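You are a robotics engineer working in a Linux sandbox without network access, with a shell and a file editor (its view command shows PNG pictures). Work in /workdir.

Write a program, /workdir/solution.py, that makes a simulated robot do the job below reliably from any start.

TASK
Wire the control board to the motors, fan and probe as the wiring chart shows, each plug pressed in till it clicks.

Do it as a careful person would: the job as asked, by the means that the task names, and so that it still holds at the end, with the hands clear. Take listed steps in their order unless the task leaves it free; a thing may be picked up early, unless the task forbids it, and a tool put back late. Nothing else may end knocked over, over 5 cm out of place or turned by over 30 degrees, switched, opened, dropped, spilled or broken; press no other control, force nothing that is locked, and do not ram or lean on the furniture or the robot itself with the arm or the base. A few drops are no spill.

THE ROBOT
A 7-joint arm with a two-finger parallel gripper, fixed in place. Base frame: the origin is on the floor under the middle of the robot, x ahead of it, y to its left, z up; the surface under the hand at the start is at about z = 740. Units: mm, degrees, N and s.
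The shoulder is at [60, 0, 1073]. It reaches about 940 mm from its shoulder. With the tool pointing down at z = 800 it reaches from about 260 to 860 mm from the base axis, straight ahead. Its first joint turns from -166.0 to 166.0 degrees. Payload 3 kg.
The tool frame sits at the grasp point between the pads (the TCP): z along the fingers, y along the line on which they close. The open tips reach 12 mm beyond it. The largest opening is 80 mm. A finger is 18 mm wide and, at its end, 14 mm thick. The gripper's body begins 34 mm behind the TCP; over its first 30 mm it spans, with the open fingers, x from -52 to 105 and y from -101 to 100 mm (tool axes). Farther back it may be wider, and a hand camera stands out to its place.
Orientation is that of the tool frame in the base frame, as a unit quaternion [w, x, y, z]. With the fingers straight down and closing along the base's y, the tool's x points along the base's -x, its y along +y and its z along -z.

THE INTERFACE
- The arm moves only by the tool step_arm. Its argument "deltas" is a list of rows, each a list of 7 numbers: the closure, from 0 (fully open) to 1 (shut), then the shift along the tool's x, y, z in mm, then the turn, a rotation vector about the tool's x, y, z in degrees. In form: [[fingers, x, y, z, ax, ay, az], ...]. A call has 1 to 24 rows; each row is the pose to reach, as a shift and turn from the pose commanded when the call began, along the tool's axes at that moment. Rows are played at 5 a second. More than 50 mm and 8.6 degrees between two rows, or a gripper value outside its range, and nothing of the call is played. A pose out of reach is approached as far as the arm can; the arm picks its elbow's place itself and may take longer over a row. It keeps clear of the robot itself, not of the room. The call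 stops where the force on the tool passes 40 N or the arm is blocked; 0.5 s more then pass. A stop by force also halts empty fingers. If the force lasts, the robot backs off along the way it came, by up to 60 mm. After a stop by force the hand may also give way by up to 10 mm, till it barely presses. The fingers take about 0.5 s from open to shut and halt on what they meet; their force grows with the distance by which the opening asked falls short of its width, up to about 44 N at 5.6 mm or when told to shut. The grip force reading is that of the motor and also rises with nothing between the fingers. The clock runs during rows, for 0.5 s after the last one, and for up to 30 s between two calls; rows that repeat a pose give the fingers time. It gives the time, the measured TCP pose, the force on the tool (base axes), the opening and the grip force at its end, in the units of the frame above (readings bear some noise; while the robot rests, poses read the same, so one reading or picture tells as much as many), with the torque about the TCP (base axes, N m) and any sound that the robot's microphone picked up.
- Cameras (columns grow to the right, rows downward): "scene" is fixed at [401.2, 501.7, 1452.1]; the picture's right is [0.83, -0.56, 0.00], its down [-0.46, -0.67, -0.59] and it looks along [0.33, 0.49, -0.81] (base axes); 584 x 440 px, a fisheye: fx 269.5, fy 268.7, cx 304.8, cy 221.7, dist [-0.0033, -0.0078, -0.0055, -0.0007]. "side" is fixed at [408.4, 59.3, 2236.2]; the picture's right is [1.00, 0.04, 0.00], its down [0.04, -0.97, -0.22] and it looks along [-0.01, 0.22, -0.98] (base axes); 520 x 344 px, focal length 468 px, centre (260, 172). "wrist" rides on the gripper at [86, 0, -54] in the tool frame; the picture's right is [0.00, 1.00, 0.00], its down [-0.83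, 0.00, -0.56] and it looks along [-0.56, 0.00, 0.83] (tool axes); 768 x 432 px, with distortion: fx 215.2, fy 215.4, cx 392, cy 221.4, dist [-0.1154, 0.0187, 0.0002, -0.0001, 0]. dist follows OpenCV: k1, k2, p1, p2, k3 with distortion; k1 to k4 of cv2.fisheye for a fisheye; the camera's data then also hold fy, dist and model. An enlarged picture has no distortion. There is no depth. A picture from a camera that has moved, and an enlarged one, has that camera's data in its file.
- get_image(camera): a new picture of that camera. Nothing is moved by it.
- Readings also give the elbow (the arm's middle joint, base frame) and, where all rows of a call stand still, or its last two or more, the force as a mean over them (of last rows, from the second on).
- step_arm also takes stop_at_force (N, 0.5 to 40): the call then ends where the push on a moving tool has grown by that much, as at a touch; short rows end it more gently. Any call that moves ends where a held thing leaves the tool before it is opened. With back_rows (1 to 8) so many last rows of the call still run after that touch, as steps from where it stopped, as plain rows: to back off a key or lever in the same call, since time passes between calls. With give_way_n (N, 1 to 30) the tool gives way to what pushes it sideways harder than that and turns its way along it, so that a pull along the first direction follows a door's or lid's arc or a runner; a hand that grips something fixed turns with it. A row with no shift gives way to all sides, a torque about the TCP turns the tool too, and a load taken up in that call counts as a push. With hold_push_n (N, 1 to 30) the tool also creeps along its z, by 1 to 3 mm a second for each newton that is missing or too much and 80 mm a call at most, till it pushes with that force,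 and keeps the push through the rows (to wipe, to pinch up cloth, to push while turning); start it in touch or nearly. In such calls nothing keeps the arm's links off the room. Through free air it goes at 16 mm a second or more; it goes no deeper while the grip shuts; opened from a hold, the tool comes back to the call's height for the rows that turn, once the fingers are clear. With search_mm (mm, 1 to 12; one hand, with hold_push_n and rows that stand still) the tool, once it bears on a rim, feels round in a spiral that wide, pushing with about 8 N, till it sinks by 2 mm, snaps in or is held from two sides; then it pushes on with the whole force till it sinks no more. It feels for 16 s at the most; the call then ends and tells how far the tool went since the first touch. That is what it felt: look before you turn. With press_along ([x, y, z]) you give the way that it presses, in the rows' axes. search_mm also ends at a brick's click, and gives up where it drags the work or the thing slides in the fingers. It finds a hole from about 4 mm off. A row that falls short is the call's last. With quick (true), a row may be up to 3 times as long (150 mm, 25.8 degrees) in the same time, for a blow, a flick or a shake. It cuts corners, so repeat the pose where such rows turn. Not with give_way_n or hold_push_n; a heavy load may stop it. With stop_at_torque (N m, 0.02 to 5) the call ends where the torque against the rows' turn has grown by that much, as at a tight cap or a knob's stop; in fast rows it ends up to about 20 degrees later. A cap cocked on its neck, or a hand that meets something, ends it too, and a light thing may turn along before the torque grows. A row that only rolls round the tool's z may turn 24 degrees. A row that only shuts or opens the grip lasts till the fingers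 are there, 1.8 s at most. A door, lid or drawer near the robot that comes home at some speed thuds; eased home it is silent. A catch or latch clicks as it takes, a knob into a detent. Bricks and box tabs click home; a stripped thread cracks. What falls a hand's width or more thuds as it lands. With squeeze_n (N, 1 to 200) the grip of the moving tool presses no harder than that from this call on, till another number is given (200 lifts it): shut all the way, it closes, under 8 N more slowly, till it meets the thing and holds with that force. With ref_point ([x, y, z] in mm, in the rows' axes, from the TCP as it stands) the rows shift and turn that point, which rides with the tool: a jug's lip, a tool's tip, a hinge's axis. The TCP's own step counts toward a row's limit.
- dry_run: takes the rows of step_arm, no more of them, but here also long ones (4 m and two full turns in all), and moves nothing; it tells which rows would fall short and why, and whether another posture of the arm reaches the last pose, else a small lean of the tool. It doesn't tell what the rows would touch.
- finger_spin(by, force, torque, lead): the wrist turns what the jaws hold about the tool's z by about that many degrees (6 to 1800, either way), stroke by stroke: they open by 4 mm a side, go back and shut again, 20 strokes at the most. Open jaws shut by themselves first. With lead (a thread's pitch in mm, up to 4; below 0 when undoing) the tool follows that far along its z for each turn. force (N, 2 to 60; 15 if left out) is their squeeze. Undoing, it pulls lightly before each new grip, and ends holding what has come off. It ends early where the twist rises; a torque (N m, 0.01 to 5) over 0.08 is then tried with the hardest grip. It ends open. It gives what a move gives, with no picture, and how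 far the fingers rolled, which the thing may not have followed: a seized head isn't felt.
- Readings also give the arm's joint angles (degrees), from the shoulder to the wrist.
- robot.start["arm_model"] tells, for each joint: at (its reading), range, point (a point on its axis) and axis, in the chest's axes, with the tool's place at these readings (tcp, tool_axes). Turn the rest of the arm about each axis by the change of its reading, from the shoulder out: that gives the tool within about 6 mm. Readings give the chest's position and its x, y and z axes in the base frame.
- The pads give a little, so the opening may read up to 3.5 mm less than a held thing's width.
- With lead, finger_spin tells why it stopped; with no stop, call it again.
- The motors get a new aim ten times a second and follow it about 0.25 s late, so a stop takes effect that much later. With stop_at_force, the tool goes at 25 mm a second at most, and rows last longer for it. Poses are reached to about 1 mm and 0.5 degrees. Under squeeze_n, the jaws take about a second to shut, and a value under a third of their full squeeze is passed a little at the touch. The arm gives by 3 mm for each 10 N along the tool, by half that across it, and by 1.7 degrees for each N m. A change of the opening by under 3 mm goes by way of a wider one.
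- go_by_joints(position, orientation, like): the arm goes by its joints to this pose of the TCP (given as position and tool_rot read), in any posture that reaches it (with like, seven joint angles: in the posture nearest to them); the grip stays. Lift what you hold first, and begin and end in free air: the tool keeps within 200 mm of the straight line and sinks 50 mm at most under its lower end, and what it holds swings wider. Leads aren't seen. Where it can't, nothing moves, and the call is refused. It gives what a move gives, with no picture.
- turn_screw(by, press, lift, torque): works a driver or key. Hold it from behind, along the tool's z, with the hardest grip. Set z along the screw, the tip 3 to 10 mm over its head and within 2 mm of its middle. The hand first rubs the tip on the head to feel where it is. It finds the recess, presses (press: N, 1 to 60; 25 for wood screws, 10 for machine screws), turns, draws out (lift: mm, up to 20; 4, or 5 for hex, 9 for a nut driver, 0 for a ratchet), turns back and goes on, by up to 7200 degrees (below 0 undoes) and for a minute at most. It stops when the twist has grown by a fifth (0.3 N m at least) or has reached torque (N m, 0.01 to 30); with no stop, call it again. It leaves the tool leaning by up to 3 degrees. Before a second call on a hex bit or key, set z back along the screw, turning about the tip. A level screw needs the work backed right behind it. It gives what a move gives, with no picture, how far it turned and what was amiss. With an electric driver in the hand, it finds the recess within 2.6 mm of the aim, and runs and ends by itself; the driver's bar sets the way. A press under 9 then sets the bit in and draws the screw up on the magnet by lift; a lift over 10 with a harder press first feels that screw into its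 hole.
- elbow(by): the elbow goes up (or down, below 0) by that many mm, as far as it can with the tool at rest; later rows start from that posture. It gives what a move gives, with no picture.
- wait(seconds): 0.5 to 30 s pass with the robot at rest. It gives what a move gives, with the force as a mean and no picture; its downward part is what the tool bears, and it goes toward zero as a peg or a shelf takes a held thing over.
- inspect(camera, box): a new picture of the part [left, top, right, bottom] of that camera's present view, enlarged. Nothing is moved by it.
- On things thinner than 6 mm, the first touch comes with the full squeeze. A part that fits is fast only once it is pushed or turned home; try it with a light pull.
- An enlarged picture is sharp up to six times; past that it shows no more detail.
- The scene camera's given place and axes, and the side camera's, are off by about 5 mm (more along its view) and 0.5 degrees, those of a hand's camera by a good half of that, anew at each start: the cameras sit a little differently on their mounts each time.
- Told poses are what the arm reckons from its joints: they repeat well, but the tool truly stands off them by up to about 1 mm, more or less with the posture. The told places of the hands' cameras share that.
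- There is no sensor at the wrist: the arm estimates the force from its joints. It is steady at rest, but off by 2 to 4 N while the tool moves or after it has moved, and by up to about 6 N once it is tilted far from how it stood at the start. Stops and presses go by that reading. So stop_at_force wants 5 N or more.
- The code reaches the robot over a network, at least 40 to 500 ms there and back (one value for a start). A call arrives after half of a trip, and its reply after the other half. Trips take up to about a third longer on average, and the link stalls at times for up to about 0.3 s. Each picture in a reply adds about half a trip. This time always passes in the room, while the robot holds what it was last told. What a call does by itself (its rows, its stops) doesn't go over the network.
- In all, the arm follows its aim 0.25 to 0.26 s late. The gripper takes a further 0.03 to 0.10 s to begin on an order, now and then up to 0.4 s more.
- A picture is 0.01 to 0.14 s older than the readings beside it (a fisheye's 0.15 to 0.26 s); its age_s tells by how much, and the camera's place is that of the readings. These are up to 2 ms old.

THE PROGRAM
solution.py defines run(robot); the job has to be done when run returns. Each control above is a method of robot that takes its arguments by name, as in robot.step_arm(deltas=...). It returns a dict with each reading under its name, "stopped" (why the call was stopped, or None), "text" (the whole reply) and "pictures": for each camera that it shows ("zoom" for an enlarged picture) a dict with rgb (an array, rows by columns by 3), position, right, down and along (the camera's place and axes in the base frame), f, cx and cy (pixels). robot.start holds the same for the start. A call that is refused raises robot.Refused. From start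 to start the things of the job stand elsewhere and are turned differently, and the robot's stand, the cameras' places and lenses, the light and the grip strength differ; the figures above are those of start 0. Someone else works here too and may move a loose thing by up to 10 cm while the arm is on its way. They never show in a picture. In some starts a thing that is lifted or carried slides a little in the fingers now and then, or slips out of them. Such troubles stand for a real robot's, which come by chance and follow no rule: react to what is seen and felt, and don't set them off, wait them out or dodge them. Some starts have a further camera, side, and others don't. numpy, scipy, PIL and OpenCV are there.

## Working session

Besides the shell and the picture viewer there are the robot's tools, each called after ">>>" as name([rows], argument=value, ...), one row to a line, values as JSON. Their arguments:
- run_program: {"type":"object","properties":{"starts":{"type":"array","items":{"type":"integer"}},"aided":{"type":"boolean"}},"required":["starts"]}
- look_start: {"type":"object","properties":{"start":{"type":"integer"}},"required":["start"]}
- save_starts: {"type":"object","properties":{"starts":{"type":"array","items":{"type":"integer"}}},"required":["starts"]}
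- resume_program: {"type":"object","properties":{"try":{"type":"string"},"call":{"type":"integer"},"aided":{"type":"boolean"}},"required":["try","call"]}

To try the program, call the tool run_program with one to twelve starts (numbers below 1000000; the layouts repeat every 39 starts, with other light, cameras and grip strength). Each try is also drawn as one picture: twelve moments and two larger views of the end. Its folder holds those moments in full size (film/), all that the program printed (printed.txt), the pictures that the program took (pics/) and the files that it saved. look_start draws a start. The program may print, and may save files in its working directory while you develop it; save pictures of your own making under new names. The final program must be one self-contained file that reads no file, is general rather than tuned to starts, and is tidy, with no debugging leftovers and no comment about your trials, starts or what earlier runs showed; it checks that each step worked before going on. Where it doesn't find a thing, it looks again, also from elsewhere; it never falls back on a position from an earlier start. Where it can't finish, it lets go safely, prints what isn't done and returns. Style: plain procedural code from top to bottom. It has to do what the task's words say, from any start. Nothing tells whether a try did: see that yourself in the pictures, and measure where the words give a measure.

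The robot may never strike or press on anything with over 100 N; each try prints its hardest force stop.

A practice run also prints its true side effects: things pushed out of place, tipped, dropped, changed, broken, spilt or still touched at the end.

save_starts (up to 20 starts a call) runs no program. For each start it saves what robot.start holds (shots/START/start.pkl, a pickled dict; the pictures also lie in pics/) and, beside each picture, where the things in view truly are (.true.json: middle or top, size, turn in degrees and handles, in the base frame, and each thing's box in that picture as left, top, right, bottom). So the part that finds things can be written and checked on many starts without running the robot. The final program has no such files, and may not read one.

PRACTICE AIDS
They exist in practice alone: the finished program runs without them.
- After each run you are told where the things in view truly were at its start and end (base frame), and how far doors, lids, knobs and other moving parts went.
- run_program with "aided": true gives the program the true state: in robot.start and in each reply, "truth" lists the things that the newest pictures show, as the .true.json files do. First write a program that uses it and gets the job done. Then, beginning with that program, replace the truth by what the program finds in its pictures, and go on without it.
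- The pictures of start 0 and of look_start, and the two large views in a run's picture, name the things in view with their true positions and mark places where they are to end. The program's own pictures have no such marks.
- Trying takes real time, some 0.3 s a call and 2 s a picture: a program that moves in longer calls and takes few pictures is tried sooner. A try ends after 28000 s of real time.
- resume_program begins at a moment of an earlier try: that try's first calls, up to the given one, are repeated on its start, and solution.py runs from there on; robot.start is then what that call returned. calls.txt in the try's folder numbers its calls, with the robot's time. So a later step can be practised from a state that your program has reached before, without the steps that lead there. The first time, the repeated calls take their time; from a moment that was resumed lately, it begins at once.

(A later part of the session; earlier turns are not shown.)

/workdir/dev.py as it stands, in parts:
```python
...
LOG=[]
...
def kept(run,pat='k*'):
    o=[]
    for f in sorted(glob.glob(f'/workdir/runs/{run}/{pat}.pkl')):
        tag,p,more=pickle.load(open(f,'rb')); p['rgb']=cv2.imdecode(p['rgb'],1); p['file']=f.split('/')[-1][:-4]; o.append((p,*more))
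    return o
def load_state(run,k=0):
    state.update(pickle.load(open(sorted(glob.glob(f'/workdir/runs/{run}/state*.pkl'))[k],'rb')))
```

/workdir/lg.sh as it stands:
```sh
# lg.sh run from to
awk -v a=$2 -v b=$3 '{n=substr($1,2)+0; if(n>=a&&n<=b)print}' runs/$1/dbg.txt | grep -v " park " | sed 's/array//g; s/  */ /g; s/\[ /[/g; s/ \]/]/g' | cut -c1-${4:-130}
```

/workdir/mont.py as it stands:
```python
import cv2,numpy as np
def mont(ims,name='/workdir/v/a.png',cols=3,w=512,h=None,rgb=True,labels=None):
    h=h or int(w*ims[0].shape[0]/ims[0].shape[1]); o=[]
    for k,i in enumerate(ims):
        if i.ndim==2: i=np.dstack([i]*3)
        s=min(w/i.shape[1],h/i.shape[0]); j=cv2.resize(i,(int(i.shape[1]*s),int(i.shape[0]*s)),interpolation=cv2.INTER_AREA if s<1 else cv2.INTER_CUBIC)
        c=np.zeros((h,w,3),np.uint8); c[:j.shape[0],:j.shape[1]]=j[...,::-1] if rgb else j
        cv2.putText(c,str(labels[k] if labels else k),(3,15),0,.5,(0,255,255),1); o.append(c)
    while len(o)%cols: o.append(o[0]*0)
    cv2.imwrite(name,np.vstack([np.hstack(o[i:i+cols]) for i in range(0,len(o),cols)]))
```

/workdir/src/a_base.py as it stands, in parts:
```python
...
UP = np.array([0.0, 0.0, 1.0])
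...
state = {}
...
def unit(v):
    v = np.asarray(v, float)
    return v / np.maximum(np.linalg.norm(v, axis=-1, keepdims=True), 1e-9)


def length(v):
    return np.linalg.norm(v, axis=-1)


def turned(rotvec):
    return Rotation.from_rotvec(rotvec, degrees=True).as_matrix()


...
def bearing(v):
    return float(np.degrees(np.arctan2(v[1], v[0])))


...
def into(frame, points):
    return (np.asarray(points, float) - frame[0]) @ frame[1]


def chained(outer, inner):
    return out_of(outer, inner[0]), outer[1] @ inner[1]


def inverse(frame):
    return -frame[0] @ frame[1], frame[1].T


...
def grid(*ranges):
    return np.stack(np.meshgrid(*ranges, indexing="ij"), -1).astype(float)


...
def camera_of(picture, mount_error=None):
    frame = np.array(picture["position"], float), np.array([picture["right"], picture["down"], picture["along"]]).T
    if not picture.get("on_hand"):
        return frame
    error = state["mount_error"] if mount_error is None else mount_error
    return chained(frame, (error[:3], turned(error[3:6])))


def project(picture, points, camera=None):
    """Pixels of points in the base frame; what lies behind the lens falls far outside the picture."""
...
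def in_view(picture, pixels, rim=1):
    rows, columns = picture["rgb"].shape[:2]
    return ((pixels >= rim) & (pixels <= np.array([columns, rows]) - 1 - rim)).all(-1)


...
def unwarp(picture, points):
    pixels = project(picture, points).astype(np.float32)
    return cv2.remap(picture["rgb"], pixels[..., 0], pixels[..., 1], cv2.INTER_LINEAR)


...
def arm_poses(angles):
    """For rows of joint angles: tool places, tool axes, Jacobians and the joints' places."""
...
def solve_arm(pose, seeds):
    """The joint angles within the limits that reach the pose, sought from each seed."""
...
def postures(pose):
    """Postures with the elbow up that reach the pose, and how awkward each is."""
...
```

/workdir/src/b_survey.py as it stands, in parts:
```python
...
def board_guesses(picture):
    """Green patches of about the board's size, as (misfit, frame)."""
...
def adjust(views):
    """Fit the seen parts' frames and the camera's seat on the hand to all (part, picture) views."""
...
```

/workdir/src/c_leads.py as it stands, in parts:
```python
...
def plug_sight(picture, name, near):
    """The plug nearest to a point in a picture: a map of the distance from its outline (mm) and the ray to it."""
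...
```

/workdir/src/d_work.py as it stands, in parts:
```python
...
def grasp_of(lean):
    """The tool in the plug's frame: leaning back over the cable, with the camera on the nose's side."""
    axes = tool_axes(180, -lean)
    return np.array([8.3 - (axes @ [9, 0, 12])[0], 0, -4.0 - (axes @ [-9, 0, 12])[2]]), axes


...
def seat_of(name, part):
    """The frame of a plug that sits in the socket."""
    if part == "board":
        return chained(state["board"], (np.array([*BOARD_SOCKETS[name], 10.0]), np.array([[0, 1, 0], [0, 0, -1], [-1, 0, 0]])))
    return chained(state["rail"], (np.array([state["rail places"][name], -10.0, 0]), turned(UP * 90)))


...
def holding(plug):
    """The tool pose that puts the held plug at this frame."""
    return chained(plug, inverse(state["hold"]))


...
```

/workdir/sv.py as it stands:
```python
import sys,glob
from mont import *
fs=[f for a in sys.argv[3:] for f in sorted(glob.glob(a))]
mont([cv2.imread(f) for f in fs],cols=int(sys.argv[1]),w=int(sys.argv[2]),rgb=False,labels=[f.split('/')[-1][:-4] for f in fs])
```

```bash
cd /workdir && cat > t1.py <<'E'
exec(open('dev.py').read())
load_state('009_start2'); print(state['reply']['tool_rot'],state['reply']['position'])
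o=pickle.load(open('runs/005_start0/out.pkl','rb')); x=np.load('m1.npy')
mount=chained(inverse(o[0]['tool']),camera_of(o[0]))
for mode in ('told','tool','toolpos'):
    state['mount_error']=x[:6].copy(); state['board']=(x[6:18].reshape(4,3).mean(0),turned(UP*x[42])); state['rail']=(x[24:42].reshape(6,3).mean(0),turned(UP*x[43]))
    V=[]
    for p in o[3:]:
        p=dict(p,on_hand=True)
        if mode!='told':
            c=chained(p['tool'],mount); p['position']=c[0]
            if mode=='tool': p['right'],p['down'],p['along']=c[1].T
        V.append(('board' if p['tag'][0]=='b' else 'rail',p))
    adjust(V); print(mode,LOG[-1][2:],state['board'][0],into(state['board'],state['rail'][0]))
E
python t1.py; grep -h "plug" runs/006_start0/printed.txt | head -0; grep "775\|776" runs/006_start0/printed.txt | cut -c1-200
```

```text
[0.161, -0.38, 0.909, 0.066] [369.6, 555.5, 905.9]
told (np.float64(0.095), array([-0.22,  3.38,  2.7 ,  0.1 , -0.14,  0.26])) [537.85 438.11 768.26] [  0.05 120.58   7.6 ]
tool (np.float64(0.0), array([0., 0., 0., 0., 0., 0.])) [537.91 438.11 768.24] [ -0.01 120.21   8.22]
toolpos (np.float64(0.0), array([0., 0., 0., 0., 0., 0.])) [537.91 438.11 768.24] [ -0.01 120.21   8.22]
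[([366.0, 566.0, 749.0], 103.0, 63, [737.0, 761.0]), ([527.0, 449.0, 775.0], 135.0, 1, [761.0, 788.0])]
[([541.0, 594.0, 777.0], -44.0, 85, [771.0, 783.0]), ([528.0, 449.0, 775.0], 135.0, 1, [761.0, 788.0])]
[([696.0, 444.0, 776.0], -45.0, 90, [771.0, 781.0]), ([657.0, 319.0, 751.0], -154.0, 72, [738.0, 763.0])]
```

```bash
cd /workdir && sed -i 's/o\[0\]/o[3]/g' t1.py && python t1.py
```

```text
[0.161, -0.38, 0.909, 0.066] [369.6, 555.5, 905.9]
told (np.float64(0.095), array([-0.22,  3.38,  2.7 ,  0.1 , -0.14,  0.26])) [537.85 438.11 768.26] [  0.05 120.58   7.6 ]
tool (np.float64(0.098), array([-0.36,  3.39,  2.47, -0.08, -0.02,  0.29])) [538.01 438.77 768.36] [ -0.12 120.49   7.68]
toolpos (np.float64(0.092), array([ 0.44,  3.57,  2.55, -0.01, -0.15,  0.18])) [537.7  439.1  768.22] [  0.13 120.58   7.56]
```

```bash
cd /workdir && cat > t1.py <<'E'
exec(open('dev.py').read())
ims=[]
for r,ks in (('009_start5',('031','039','150','158')),('009_start2',('061','070','28','29')),('009_start29',('22','23'))):
  load_state(r,-1)
  for k in ks:
   for p,name,e in kept(r,f'k{k}*hold'):
    s=plug_sight(p,name,e[0]); im=(255*(p['rgb']/255)**.6).astype(np.uint8); im[np.abs(s['outline'])<.06]=255; ims.append(im[:,190:580])
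mont(ims,cols=5,w=380)
E
python t1.py
```

```text
(no output)
```

View /workdir/v/a.png

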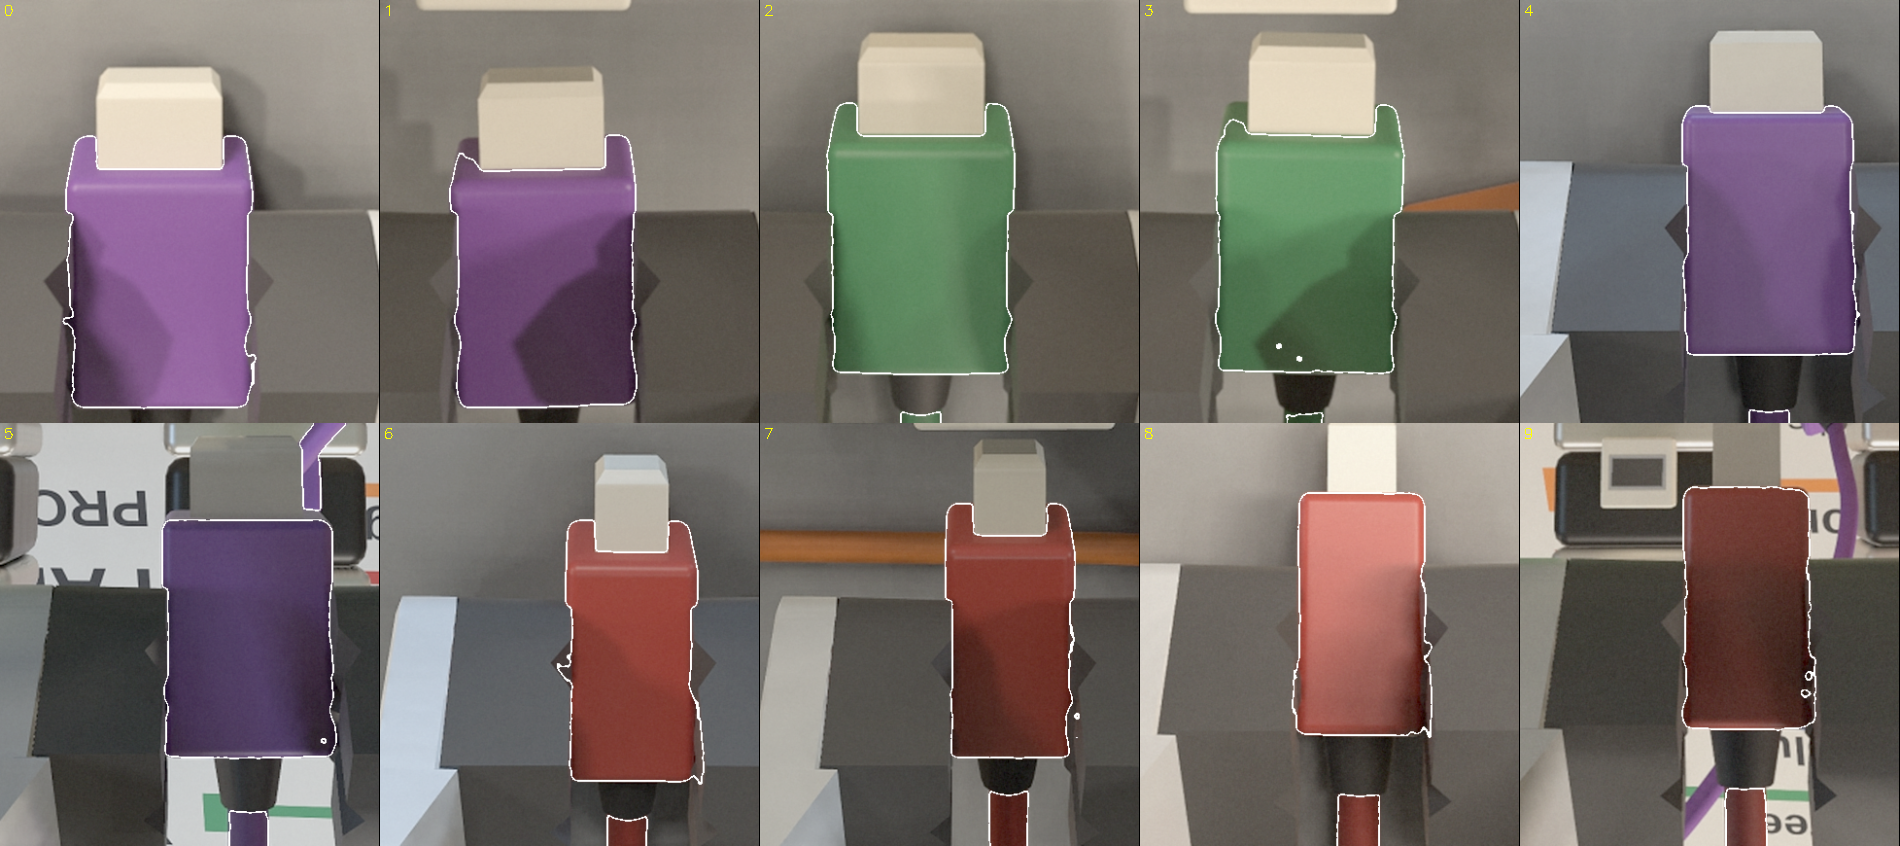

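```bash
cd /workdir && cat > t1.py <<'E'
exec(open('dev.py').read())
B={}
for s in range(39):
    st=pickle.load(open(f'shots/{s}/start.pkl','rb'))
    g=sorted((g for p in st['pictures'].values() for g in board_guesses(p)),key=lambda g:g[0])[0][1]
    a=45*round(bearing(g[1][:,1])/45); B[s]=(g[0],turned(UP*(a-90)),np.array(st['chest position']))
pickle.dump(B,open('boards.pkl','wb'))
L=sorted((tuple(((B[s][0]-B[s][2]-[60,0,0])@B[s][1]).round().astype(int)[[1,0,2]].tolist()),s) for s in B)
print(' '.join(f'{s}:{a}' for a,s in L))
load_state('009_start2'); state['hold']=inverse(grasp_of(45))
for s in (L[0][1],L[3][1],13,2):
  state['board']=B[s][:2]
  for name in ('FAN','Y','PROBE'):
    q,c=postures(holding(seat_of(name,'board')))
    print(s,name,*[q[m][c[m].argmin()].astype(int) for m in (q[:,4]>0,q[:,4]<0) if m.any()])
E
python t1.py; sh lg.sh 009_start5 395 404;  sh lg.sh 009_start2 188 198; sh lg.sh 009_start2 318 327
```

```text
5:(427, 76, -305) 14:(431, 31, -305) 7:(451, 74, -305) 20:(477, -82, -305) 38:(480, -81, -305) 37:(487, -76, -305) 24:(491, -17, -305) 31:(494, 30, -305) 8:(496, -28, -305) 12:(496, -24, -305) 22:(496, -20, -305) 13:(497, 32, -305) 6:(498, -68, -305) 34:(500, -57, -305) 3:(500, -24, -305) 4:(502, -76, -305) 11:(502, -62, -305) 10:(503, -76, -305) 16:(541, -72, -305) 21:(542, -18, -305) 27:(544, -14, -305) 19:(549, -71, -305) 23:(549, -22, -305) 28:(550, 22, -305) 15:(552, -17, -305) 2:(553, -75, -305) 26:(569, 37, -305) 17:(585, -78, -305) 30:(589, 73, -305) 25:(594, -76, -305) 18:(596, 71, -305) 33:(596, 78, -305) 1:(598, -34, -305) 9:(598, 28, -305) 36:(598, 28, -305) 32:(598, 34, -305) 35:(603, 73, -305) 29:(639, -84, -305) 0:(643, 22, -305)
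5 FAN
5 Y [  76   53  -63  155  158   49 -115] [-117   89   57  153 -158   45   60]
5 PROBE [  -1   16  -19  154  150   38 -166] [-130   84   55  152 -153   32   48]
20 FAN [120  85 -59 146 150  34 -52] [   6   20   12  145 -150   33 -195]
20 Y [109  86 -62 143 152  39 -61] [ -74   72   65  148 -153   58   99]
20 PROBE [109  87 -59 154 160  49 -69] [ -90   67   62  154 -160   49   96]
13 FAN [150  85 -61 150 158  48 -71] [ -42   68   63  151 -158   49   96]
13 Y [131  73 -64 144 155  48 -90] [ -44   71   63  143 -155   43   88]
13 PROBE [ 101   41  -57  148  153   44 -130] [ -69   89   60  147 -153   42   57]
2 FAN [149  84 -63 135 147  34 -60] [  53   26    6  132 -152   26 -197]
2 Y [139  83 -64 131 147  38 -67] [ -22   72   64  134 -148   52   96]
2 PROBE [139  85 -64 142 153  48 -74] [ -38   74   64  141 -153   47   89]
[395 554.9] . [56.9 -50.9 46.3] F [1.4 0. 9.5] w 11.9 [-130 86 56 153 -154 34 49]
[395 554.9] press [-1.2 -1.1 0.1] [-10.3 0.3 -1.6] 
[396 555.8] . [57. -50.9 44.6] F [1.4 0.4 7.2] w 11.9 [-130 86 56 153 -154 34 49] EXTRA {'heard': 'snap'}
[396 555.8] press [0.5 -1. 0.1] [-8. -0.1 -1.6] snap
[397 556.7] . [57. -50.7 44.6] F [1.2 2. -1.] w 11.9 [-130 85 56 153 -154 34 49]
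[398 557.8] . [58.1 -50.8 44.6] F [0.1 -0.3 -1.4] w 15.1 [-130 85 56 153 -153 34 49]
[400 559.9] . [57.9 -79.6 72.2] F [0.2 -0.9 -2.8] w 15.1 [-136 79 58 159 -151 31 48]
[401 561.8] . [58. -78.5 193.1] F [-0.7 0.7 -2.4] w 15.1 [-144 51 89 164 -129 14 61]
[402 563.4] . [58.6 -79.4 243.2] F [2.2 -0.3 -1.5] w 79.7 [-158 34 110 161 -126 -3 73]
[188 258.3] hold 0.07 [-0.7 -0.3 -0.8] [0. 2.1 0.]
[189 260.5] . [-193.8 -80.2 74.9] F [-1.4 -0.2 -2.1] w 14.0 [65 33 -2 115 49 63 34]
[190 262.0] . [-148.8 -73.7 84.3] F [-1.8 0.4 -0.6] w 14.0 [83 25 -18 125 46 46 22]
[191 263.6] . [-104.6 -66.5 87.5] F [-0.9 0.7 0.4] w 14.0 [109 25 -40 135 55 27 3]
[192 264.9] . [-82.7 -62.7 86.5] F [-0.3 -0.4 -0.1] w 14.0 [119 30 -48 137 73 19 -16]
[193 266.5] . [-59.6 -59.2 85.] F [0.9 -0.2 -0.2] w 14.0 [129 40 -56 136 102 18 -44]
[194 267.8] . [-48.1 -57.4 82.4] F [0.7 -1.2 0.1] w 14.0 [134 48 -60 137 116 22 -55]
[195 269.0] . [-36.9 -55.9 80.6] F [0.8 -0.3 0.4] w 14.0 [140 58 -65 138 127 28 -61]
[197 270.6] . [-37.1 -55.9 80.6] F [0.9 -0.7 0.8] w 17.0 [140 58 -65 138 127 28 -61]
[318 445.4] . [-314.7 -98.6 15.2] F [-0.5 -1.8 0.8] w 20.0 [70 43 6 108 58 50 40]
[319 446.7] . [-314.7 -98.6 15.2] F [-0.8 -2.2 0.8] w 10.0 [70 43 6 108 58 50 40]
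[319 446.7] gripped 45 [0.1 -0.4 0.1]
[320 446.7] hold 0.09 [-0.8 0.2 -0.4] [0. 2.2 0.5]
[321 448.9] . [-295.6 -69.1 75.5] F [-1.7 -0.7 -1.] w 10.0 [68 38 5 108 53 56 44]
[322 450.4] . [-242.3 -70.5 85.1] F [-0.9 0.5 -0.6] w 10.0 [88 29 -14 119 50 43 32]
[323 452.0] . [-190.2 -73.3 87.8] F [-0.2 -0.1 0.7] w 10.0 [112 27 -35 131 54 25 16]
[324 453.4] . [-163.5 -74.5 86.3] F [-0.5 -0.7 0.3] w 10.0 [129 34 -49 134 73 20 -4]
[325 454.9] . [-136.1 -74. 85.8] F [1.2 -0.4 -0.1] w 10.0 [131 38 -49 134 94 11 -29]
[326 456.5] . [-109.9 -75.1 81.3] F [1.5 -0.9 0.1] w 10.0 [141 50 -58 134 125 14 -58]
```

```bash
cd /workdir && cat > t1.py <<'E'
exec(open('dev.py').read())
B=pickle.load(open('boards.pkl','rb'))
load_state('009_start2'); 
state['arm']=dict(state['arm'],range=[[-180,180],[-5,130],[-130,130],[6,178],[-183,183],[-100,179],[-228,138]])
for s,name,lean in ((13,'Y',45),(13,'Y',52),(5,'FAN',45),(5,'FAN',52)):
    state['board']=B[s][:2]; state['hold']=inverse(grasp_of(lean)); P=holding(seat_of(name,'board'))
    q=solve_arm(P,np.random.uniform([-150,0,-90,100,-180,-60,-220],[170,100,90,160,180,100,130],(3000,7)))
    q=q[q[:,5]<110]; e=arm_poses(q)[3][:,3]; q=q[e[:,2]>1000]; e=e[e[:,2]>1000]
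    print(s,name,lean)
    for a in range(-160,161,40):
        k=np.abs(q[:,4]-a).argmin(); print('  ',q[k].astype(int),e[k].astype(int))
E
python t1.py;  python sv.py 3 600 shots/2/pics/*.png
```

```text
13 Y 45
   [ -29   50   57  140 -159   33  115] [ 329  -74 1241]
   [ -49   80   63  144 -155   46   79] [ 323 -192 1089]
   [106  83 -64 144 -24 -72  79] [  43  326 1071]
   [106  83 -64 144 -24 -72  79] [  43  326 1071]
   [ 34  40   7 150   0 -55  -6] [ 274  159 1260]
   [-25  92  68 144  24 -72 -92] [ 376  -66 1031]
   [-25  92  68 144  24 -72 -92] [ 376  -66 1031]
   [129  70 -63 144 155  46 -92] [ -80  286 1142]
   [ 106   40  -52  140  159   33 -129] [  54  253 1278]
13 Y 52
   [  -2   32   37  134 -160   18 -221] [ 285   40 1306]
   [ -43   71   64  142 -142   43   80] [ 335 -162 1139]
   [103  78 -66 142 -37 -68  80] [  57  324 1104]
   [103  78 -66 142 -37 -68  80] [  57  324 1104]
   [ 37  35   4 150   0 -44  -4] [ 253  156 1283]
   [-21  83  69 142  37 -67 -89] [ 383  -45 1080]
   [-21  83  69 142  37 -67 -89] [ 383  -45 1080]
   [126  66 -64 142 142  43 -89] [ -60  287 1168]
   [  77   28  -28  134  160   18 -147] [ 144  199 1316]
5 FAN 45
   [-116   83   55  161 -165   48   70] [ -23 -315 1060]
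   [-116   83   55  161 -165   48   70] [ -23 -315 1060]
   [ 63  81 -54 161 -14 -83  69] [ 262  256 1072]
   [ 63  81 -54 161 -14 -83  69] [ 262  256 1072]
   [-23  45  16 164   0 -72 -16] [ 326  -89 1239]
   [-81  94  59 162  14 -81 -92] [ 174 -298 1004]
   [-81  94  59 162  14 -81 -92] [ 174 -298 1004]
   [  95   61  -61  161  165   48 -102] [ 103  302 1187]
   [  95   61  -61  161  165   48 -102] [ 103  302 1187]
5 FAN 52
   [ -86   41   61  156 -159   32  117] [ 145 -233 1284]
   [-109   73   61  160 -153   47   75] [  25 -320 1124]
   [ 65  82 -61 160 -26 -80  74] [ 256  260 1076]
   [ 65  82 -61 160 -26 -80  74] [ 256  260 1076]
   [-13  36   8 166   0 -60  -8] [ 309  -48 1278]
   [-79  92  64 160  26 -80 -91] [ 189 -295 1025]
   [-79  92  64 160  26 -80 -91] [ 189 -295 1025]
   [ 96  64 -63 160 153  47 -92] [  97  306 1177]
   [  70   30  -57  156  159   32 -134] [ 193  164 1321]
```

View /workdir/v/a.png

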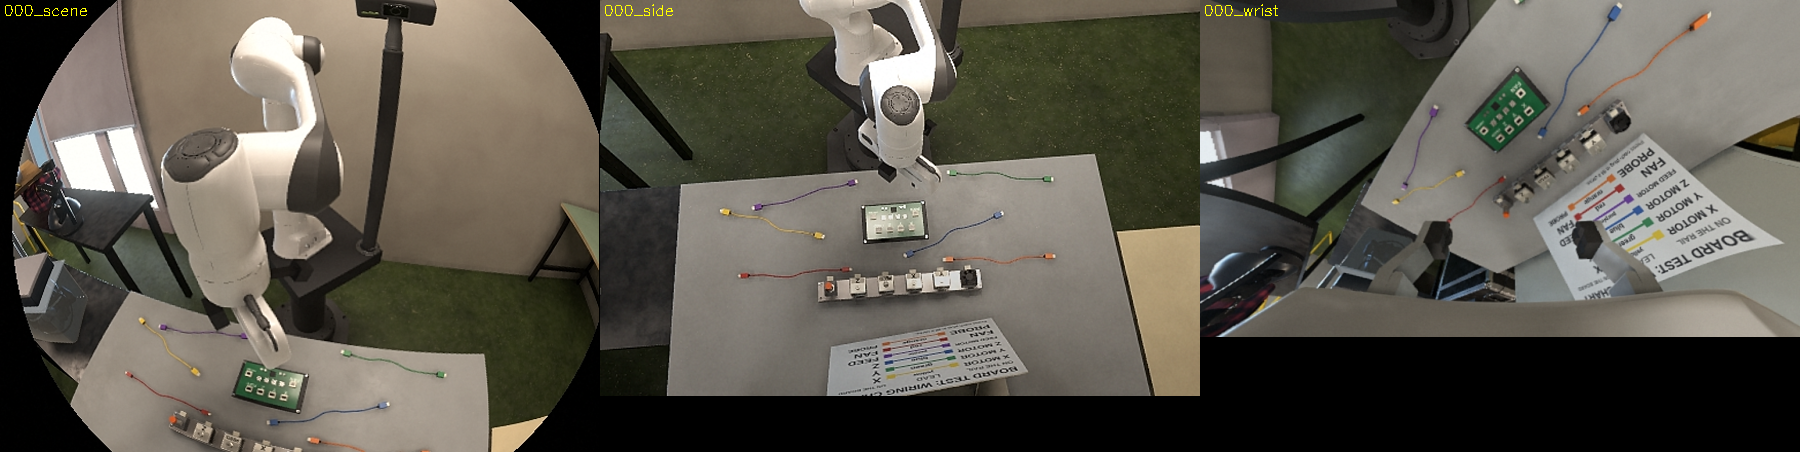

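```bash
cd /workdir && cat > t1.py <<'E'
exec(open('dev.py').read())
ims=[];lab=[]
for s in range(39):
    st=pickle.load(open(f'shots/{s}/start.pkl','rb'))
    for n,p in st['pictures'].items():
        px=project(p,np.array([[-100,200,800.],[0,0,800]]))
        if in_view(p,px,5).all() and n!='wrist':
            c=np.array(p['position']); T=np.array([0,60,1000.]); d=unit(T-c); r=unit(np.cross(d,UP)); u=np.cross(r,d)
            g=grid(np.arange(450,-450,-3),np.arange(-450,450,3)); im=unwarp(p,T+g[...,:1]*u+g[...,1:]*r)
            for z in (750,1000,1250,1500):
                X=np.array([-100,200,z])-c; X=c+X*((T-c)@d)/(X@d)-T; cv2.circle(im,(int(150+X@r/3),int(150-X@u/3)),2,(255,0,255),-1)
            ims.append(im); lab.append(f'{s}{n}')
print(lab); mont(ims[:18],cols=6,w=300,labels=lab)
E
python t1.py
```

```text
['0side', '2scene', '2side', '3scene', '3side', '4scene', '4side', '5scene', '6scene', '7scene', '7side', '8side', '10scene', '10side', '11scene', '11side', '12scene', '12side', '13side', '14scene', '14side', '15side', '16side', '17scene', '18scene', '19scene', '19side', '20side', '21scene', '21side', '22side', '23scene', '24scene', '24side', '26scene', '26side', '27scene', '30scene', '31side', '32scene', '33scene', '34scene', '34side', '35scene', '35side', '36scene', '37scene', '37side', '38scene']
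```

View /workdir/v/a.png

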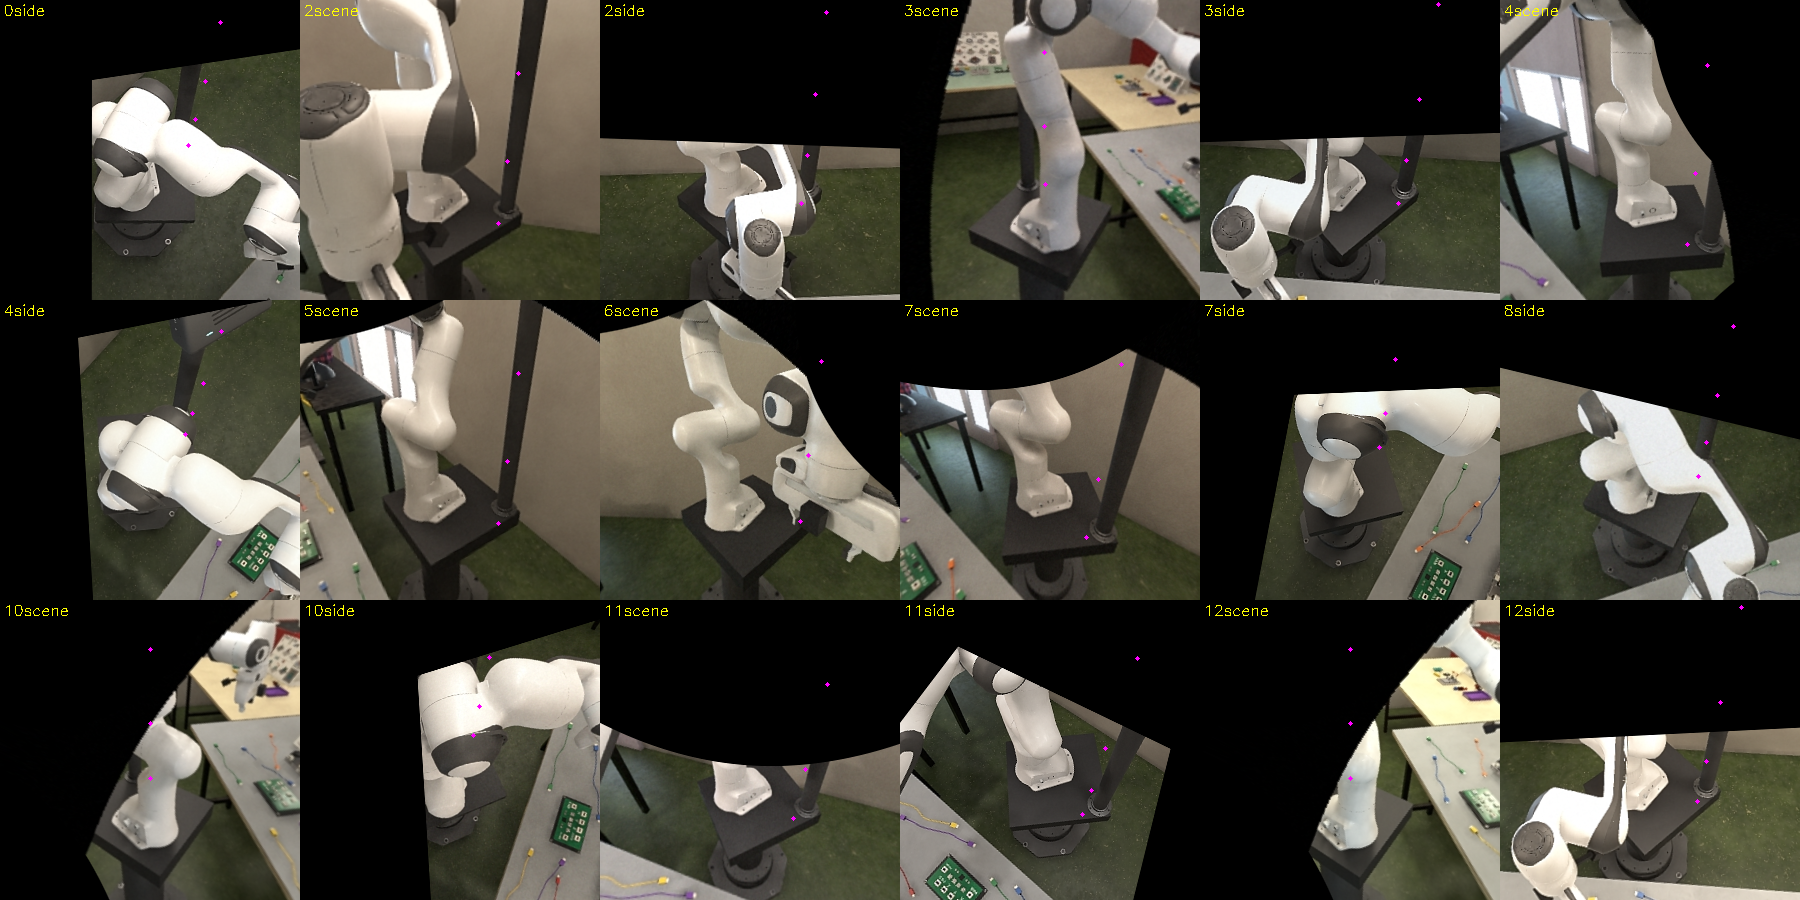

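```bash
cd /workdir && cat > t1.py <<'E'
exec(open('dev.py').read())
import re
load_state('009_start2')
for s in (2,5,13,29):
    L=open(f'runs/009_start{s}/dbg.txt').read().split('\n')
    q=np.array([[int(v) for v in re.search(r'w [\d.]+ \[(.*?)\]',l).group(1).split()] for l in L if '   . ' in l],float)
    P=arm_poses(q)[3]
    d=length(P[:,:,:2]-[-150,200]); w=length(P[:,5,:2]-[60,0])
    k=np.argsort(d[:,2:4].min(1))[:12:4]; print(s,'mast',[(q[i].astype(int).tolist(),d[i,2:4].round()) for i in k],'wrist',w.min().round(),q[w.argmin()])
    for l in L:
        if ' park ' in l: a=l.split()[3]
        if 'PICK' in l: name,part=l.split()[3:5]; n=0
        if '] plug' in l and part=='board' and n==0:
            n=1; x=[float(v) for v in re.findall(r'-?\d+\.\d*',l.split('plug')[1])]; u=state['rail places'][name]
            print('  ',name,a,'got',round(np.degrees(np.arctan2(abs(x[1]-u),110-x[2]))),round(np.hypot(x[1]-u,110-x[2])),'yaw',round(180-abs(x[4])),end=';')
    print()
E
python t1.py | sed 's/array//g'; grep -h "PICK X board\|PICK Y board" runs/009_start{5,13}/dbg.txt | cut -c1-200; sh lg.sh 009_start5 172 180; sh lg.sh 009_start29 103 107
```

```text
2 mast [([140, 58, -65, 138, 127, 28, -61], ([28., 56.])), ([147, 42, -62, 139, 122, 10, -58], ([91., 49.])), ([143, 46, -66, 140, 124, 18, -62], ([69., 56.]))] wrist 316.0 [ -63.   56.  100.  155. -116.   40.   77.]
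   FEED 36 got 32 258 yaw 50;   X 44 got 40 252 yaw 63;   Y 36 got 25 250 yaw 51;   Z 36 got 34 249 yaw 57;   FAN 36 got 33 255 yaw 56;   PROBE 36 got 29 258 yaw 48;
5 mast [([129, 60, -100, 174, 125, 39, -76], ([ 40., 120.])), ([114, 75, -63, 169, 158, 53, -78], ([116., 190.])), ([108, 79, -60, 163, 159, 53, -78], ([148., 218.]))] wrist 207.0 [ 144.   50. -123.  174.  107.   24.  -74.]
   FEED 72 got 64 221 yaw 106;   Z 72 got 64 211 yaw 104;   FAN 48 got 45 234 yaw 78;   PROBE 40 got 38 250 yaw 73;
13 mast [([136, 68, -68, 151, 152, 47, -92], ([ 4., 80.])), ([131, 71, -65, 145, 153, 47, -91], ([ 29., 104.])), ([130, 72, -64, 144, 155, 47, -92], ([ 34., 109.]))] wrist 301.0 [ 164.   44. -109.  157.  113.   28.  -82.]
   FEED 68 got 59 223 yaw 99;   Y 64 got 59 227 yaw 95;
29 mast [([136, 74, -66, 126, 138, 30, -68], ([14., 80.])), ([131, 78, -64, 119, 138, 29, -66], ([ 34., 105.])), ([131, 79, -64, 119, 140, 29, -67], ([ 35., 105.]))] wrist 414.0 [ 32.  -1.  41. 134.   4.  50.  48.]
   FEED 60 got 56 242 yaw 75;   Z 60 got 57 235 yaw 71;   FAN 24 got 12 265 yaw 1;   PROBE 60 got 56 232 yaw 80;
[132 186.5] PICK X board [(array([-38.7, 124. , -23.1]), 0), (array([-198.2,  -36.7,  -23.1]), 84), (array([-87. , -14.4, -23.1]), -8), (array([-38.4,  27.8, -23.1]), -75)] []
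[173 246.4] PICK Y board [(array([-116.6,  124.5,  -23.1]), 2), (array([-286.7,  -53.1,  -23.1]), 104)] [array([13.1, 48. , 24. ])]
[122 190.3] PICK X board [(array([-38.7, 124.6, -23.2]), -1), (array([-208.7,  -65.6,  -23.2]), 109), (array([-86.9,  -0.5, -23.2]), -133), (array([-56.9,  28.2, -23.2]), -125)] []
[162 255.7] PICK Y board [(array([-117.5,  124.2,  -23.2]), 1), (array([-302.5,   -8.2,  -23.2]), 84)] [array([ 4.7, 45. , 24. ]), array([ 6.5, 48. , 24. ]), array([ 4., 45., 24.]), array([ 5.2, 48. ,
[173 246.4] PICK Y board [(([-116.6, 124.5, -23.1]), 2), (([-286.7, -53.1, -23.1]), 104)] [([13.1, 48. , 24.])]
[174 249.3] . [-9.1 35.2 271.9] F [1.3 -0.2 -1.6] w 79.9 [-47 3 48 124 -25 76 -29]
[175 250.9] . [-17.1 64.1 223.2] F [0.8 -0.3 0.1] w 79.9 [-52 6 57 133 -51 60 -47]
[176 253.0] . [-24.6 92. 174.9] F [1.2 -0.6 -1.2] w 79.9 [-68 15 66 141 -102 37 -49]
[177 254.9] . [-31.5 120.3 125.6] F [-0.1 -0.5 -2.1] w 79.9 [-80 49 66 133 -148 25 -78]
[179 256.9] . [-31.6 120.3 125.6] F [-0.3 -0.1 -1.9] w 17.0 [-80 49 66 133 -148 25 -78]
[103 157.2] hold 0.13 [-0.1 -1.3 0.3] [0. 2.7 -0.5]
[104 159.9] . [205.9 -69.2 86.6] F [-1.3 0.6 0.4] w 14.1 [48 35 -23 110 48 55 44]
[105 161.3] . [206.1 -69.1 86.6] F [-1.2 -0.1 1.8] w 23.1 [48 35 -23 110 48 55 44]
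[107 163.6] . [223.5 -71.3 122.4] F [-0.8 0.1 1.3] w 23.1 [49 32 -26 109 46 59 45]
```

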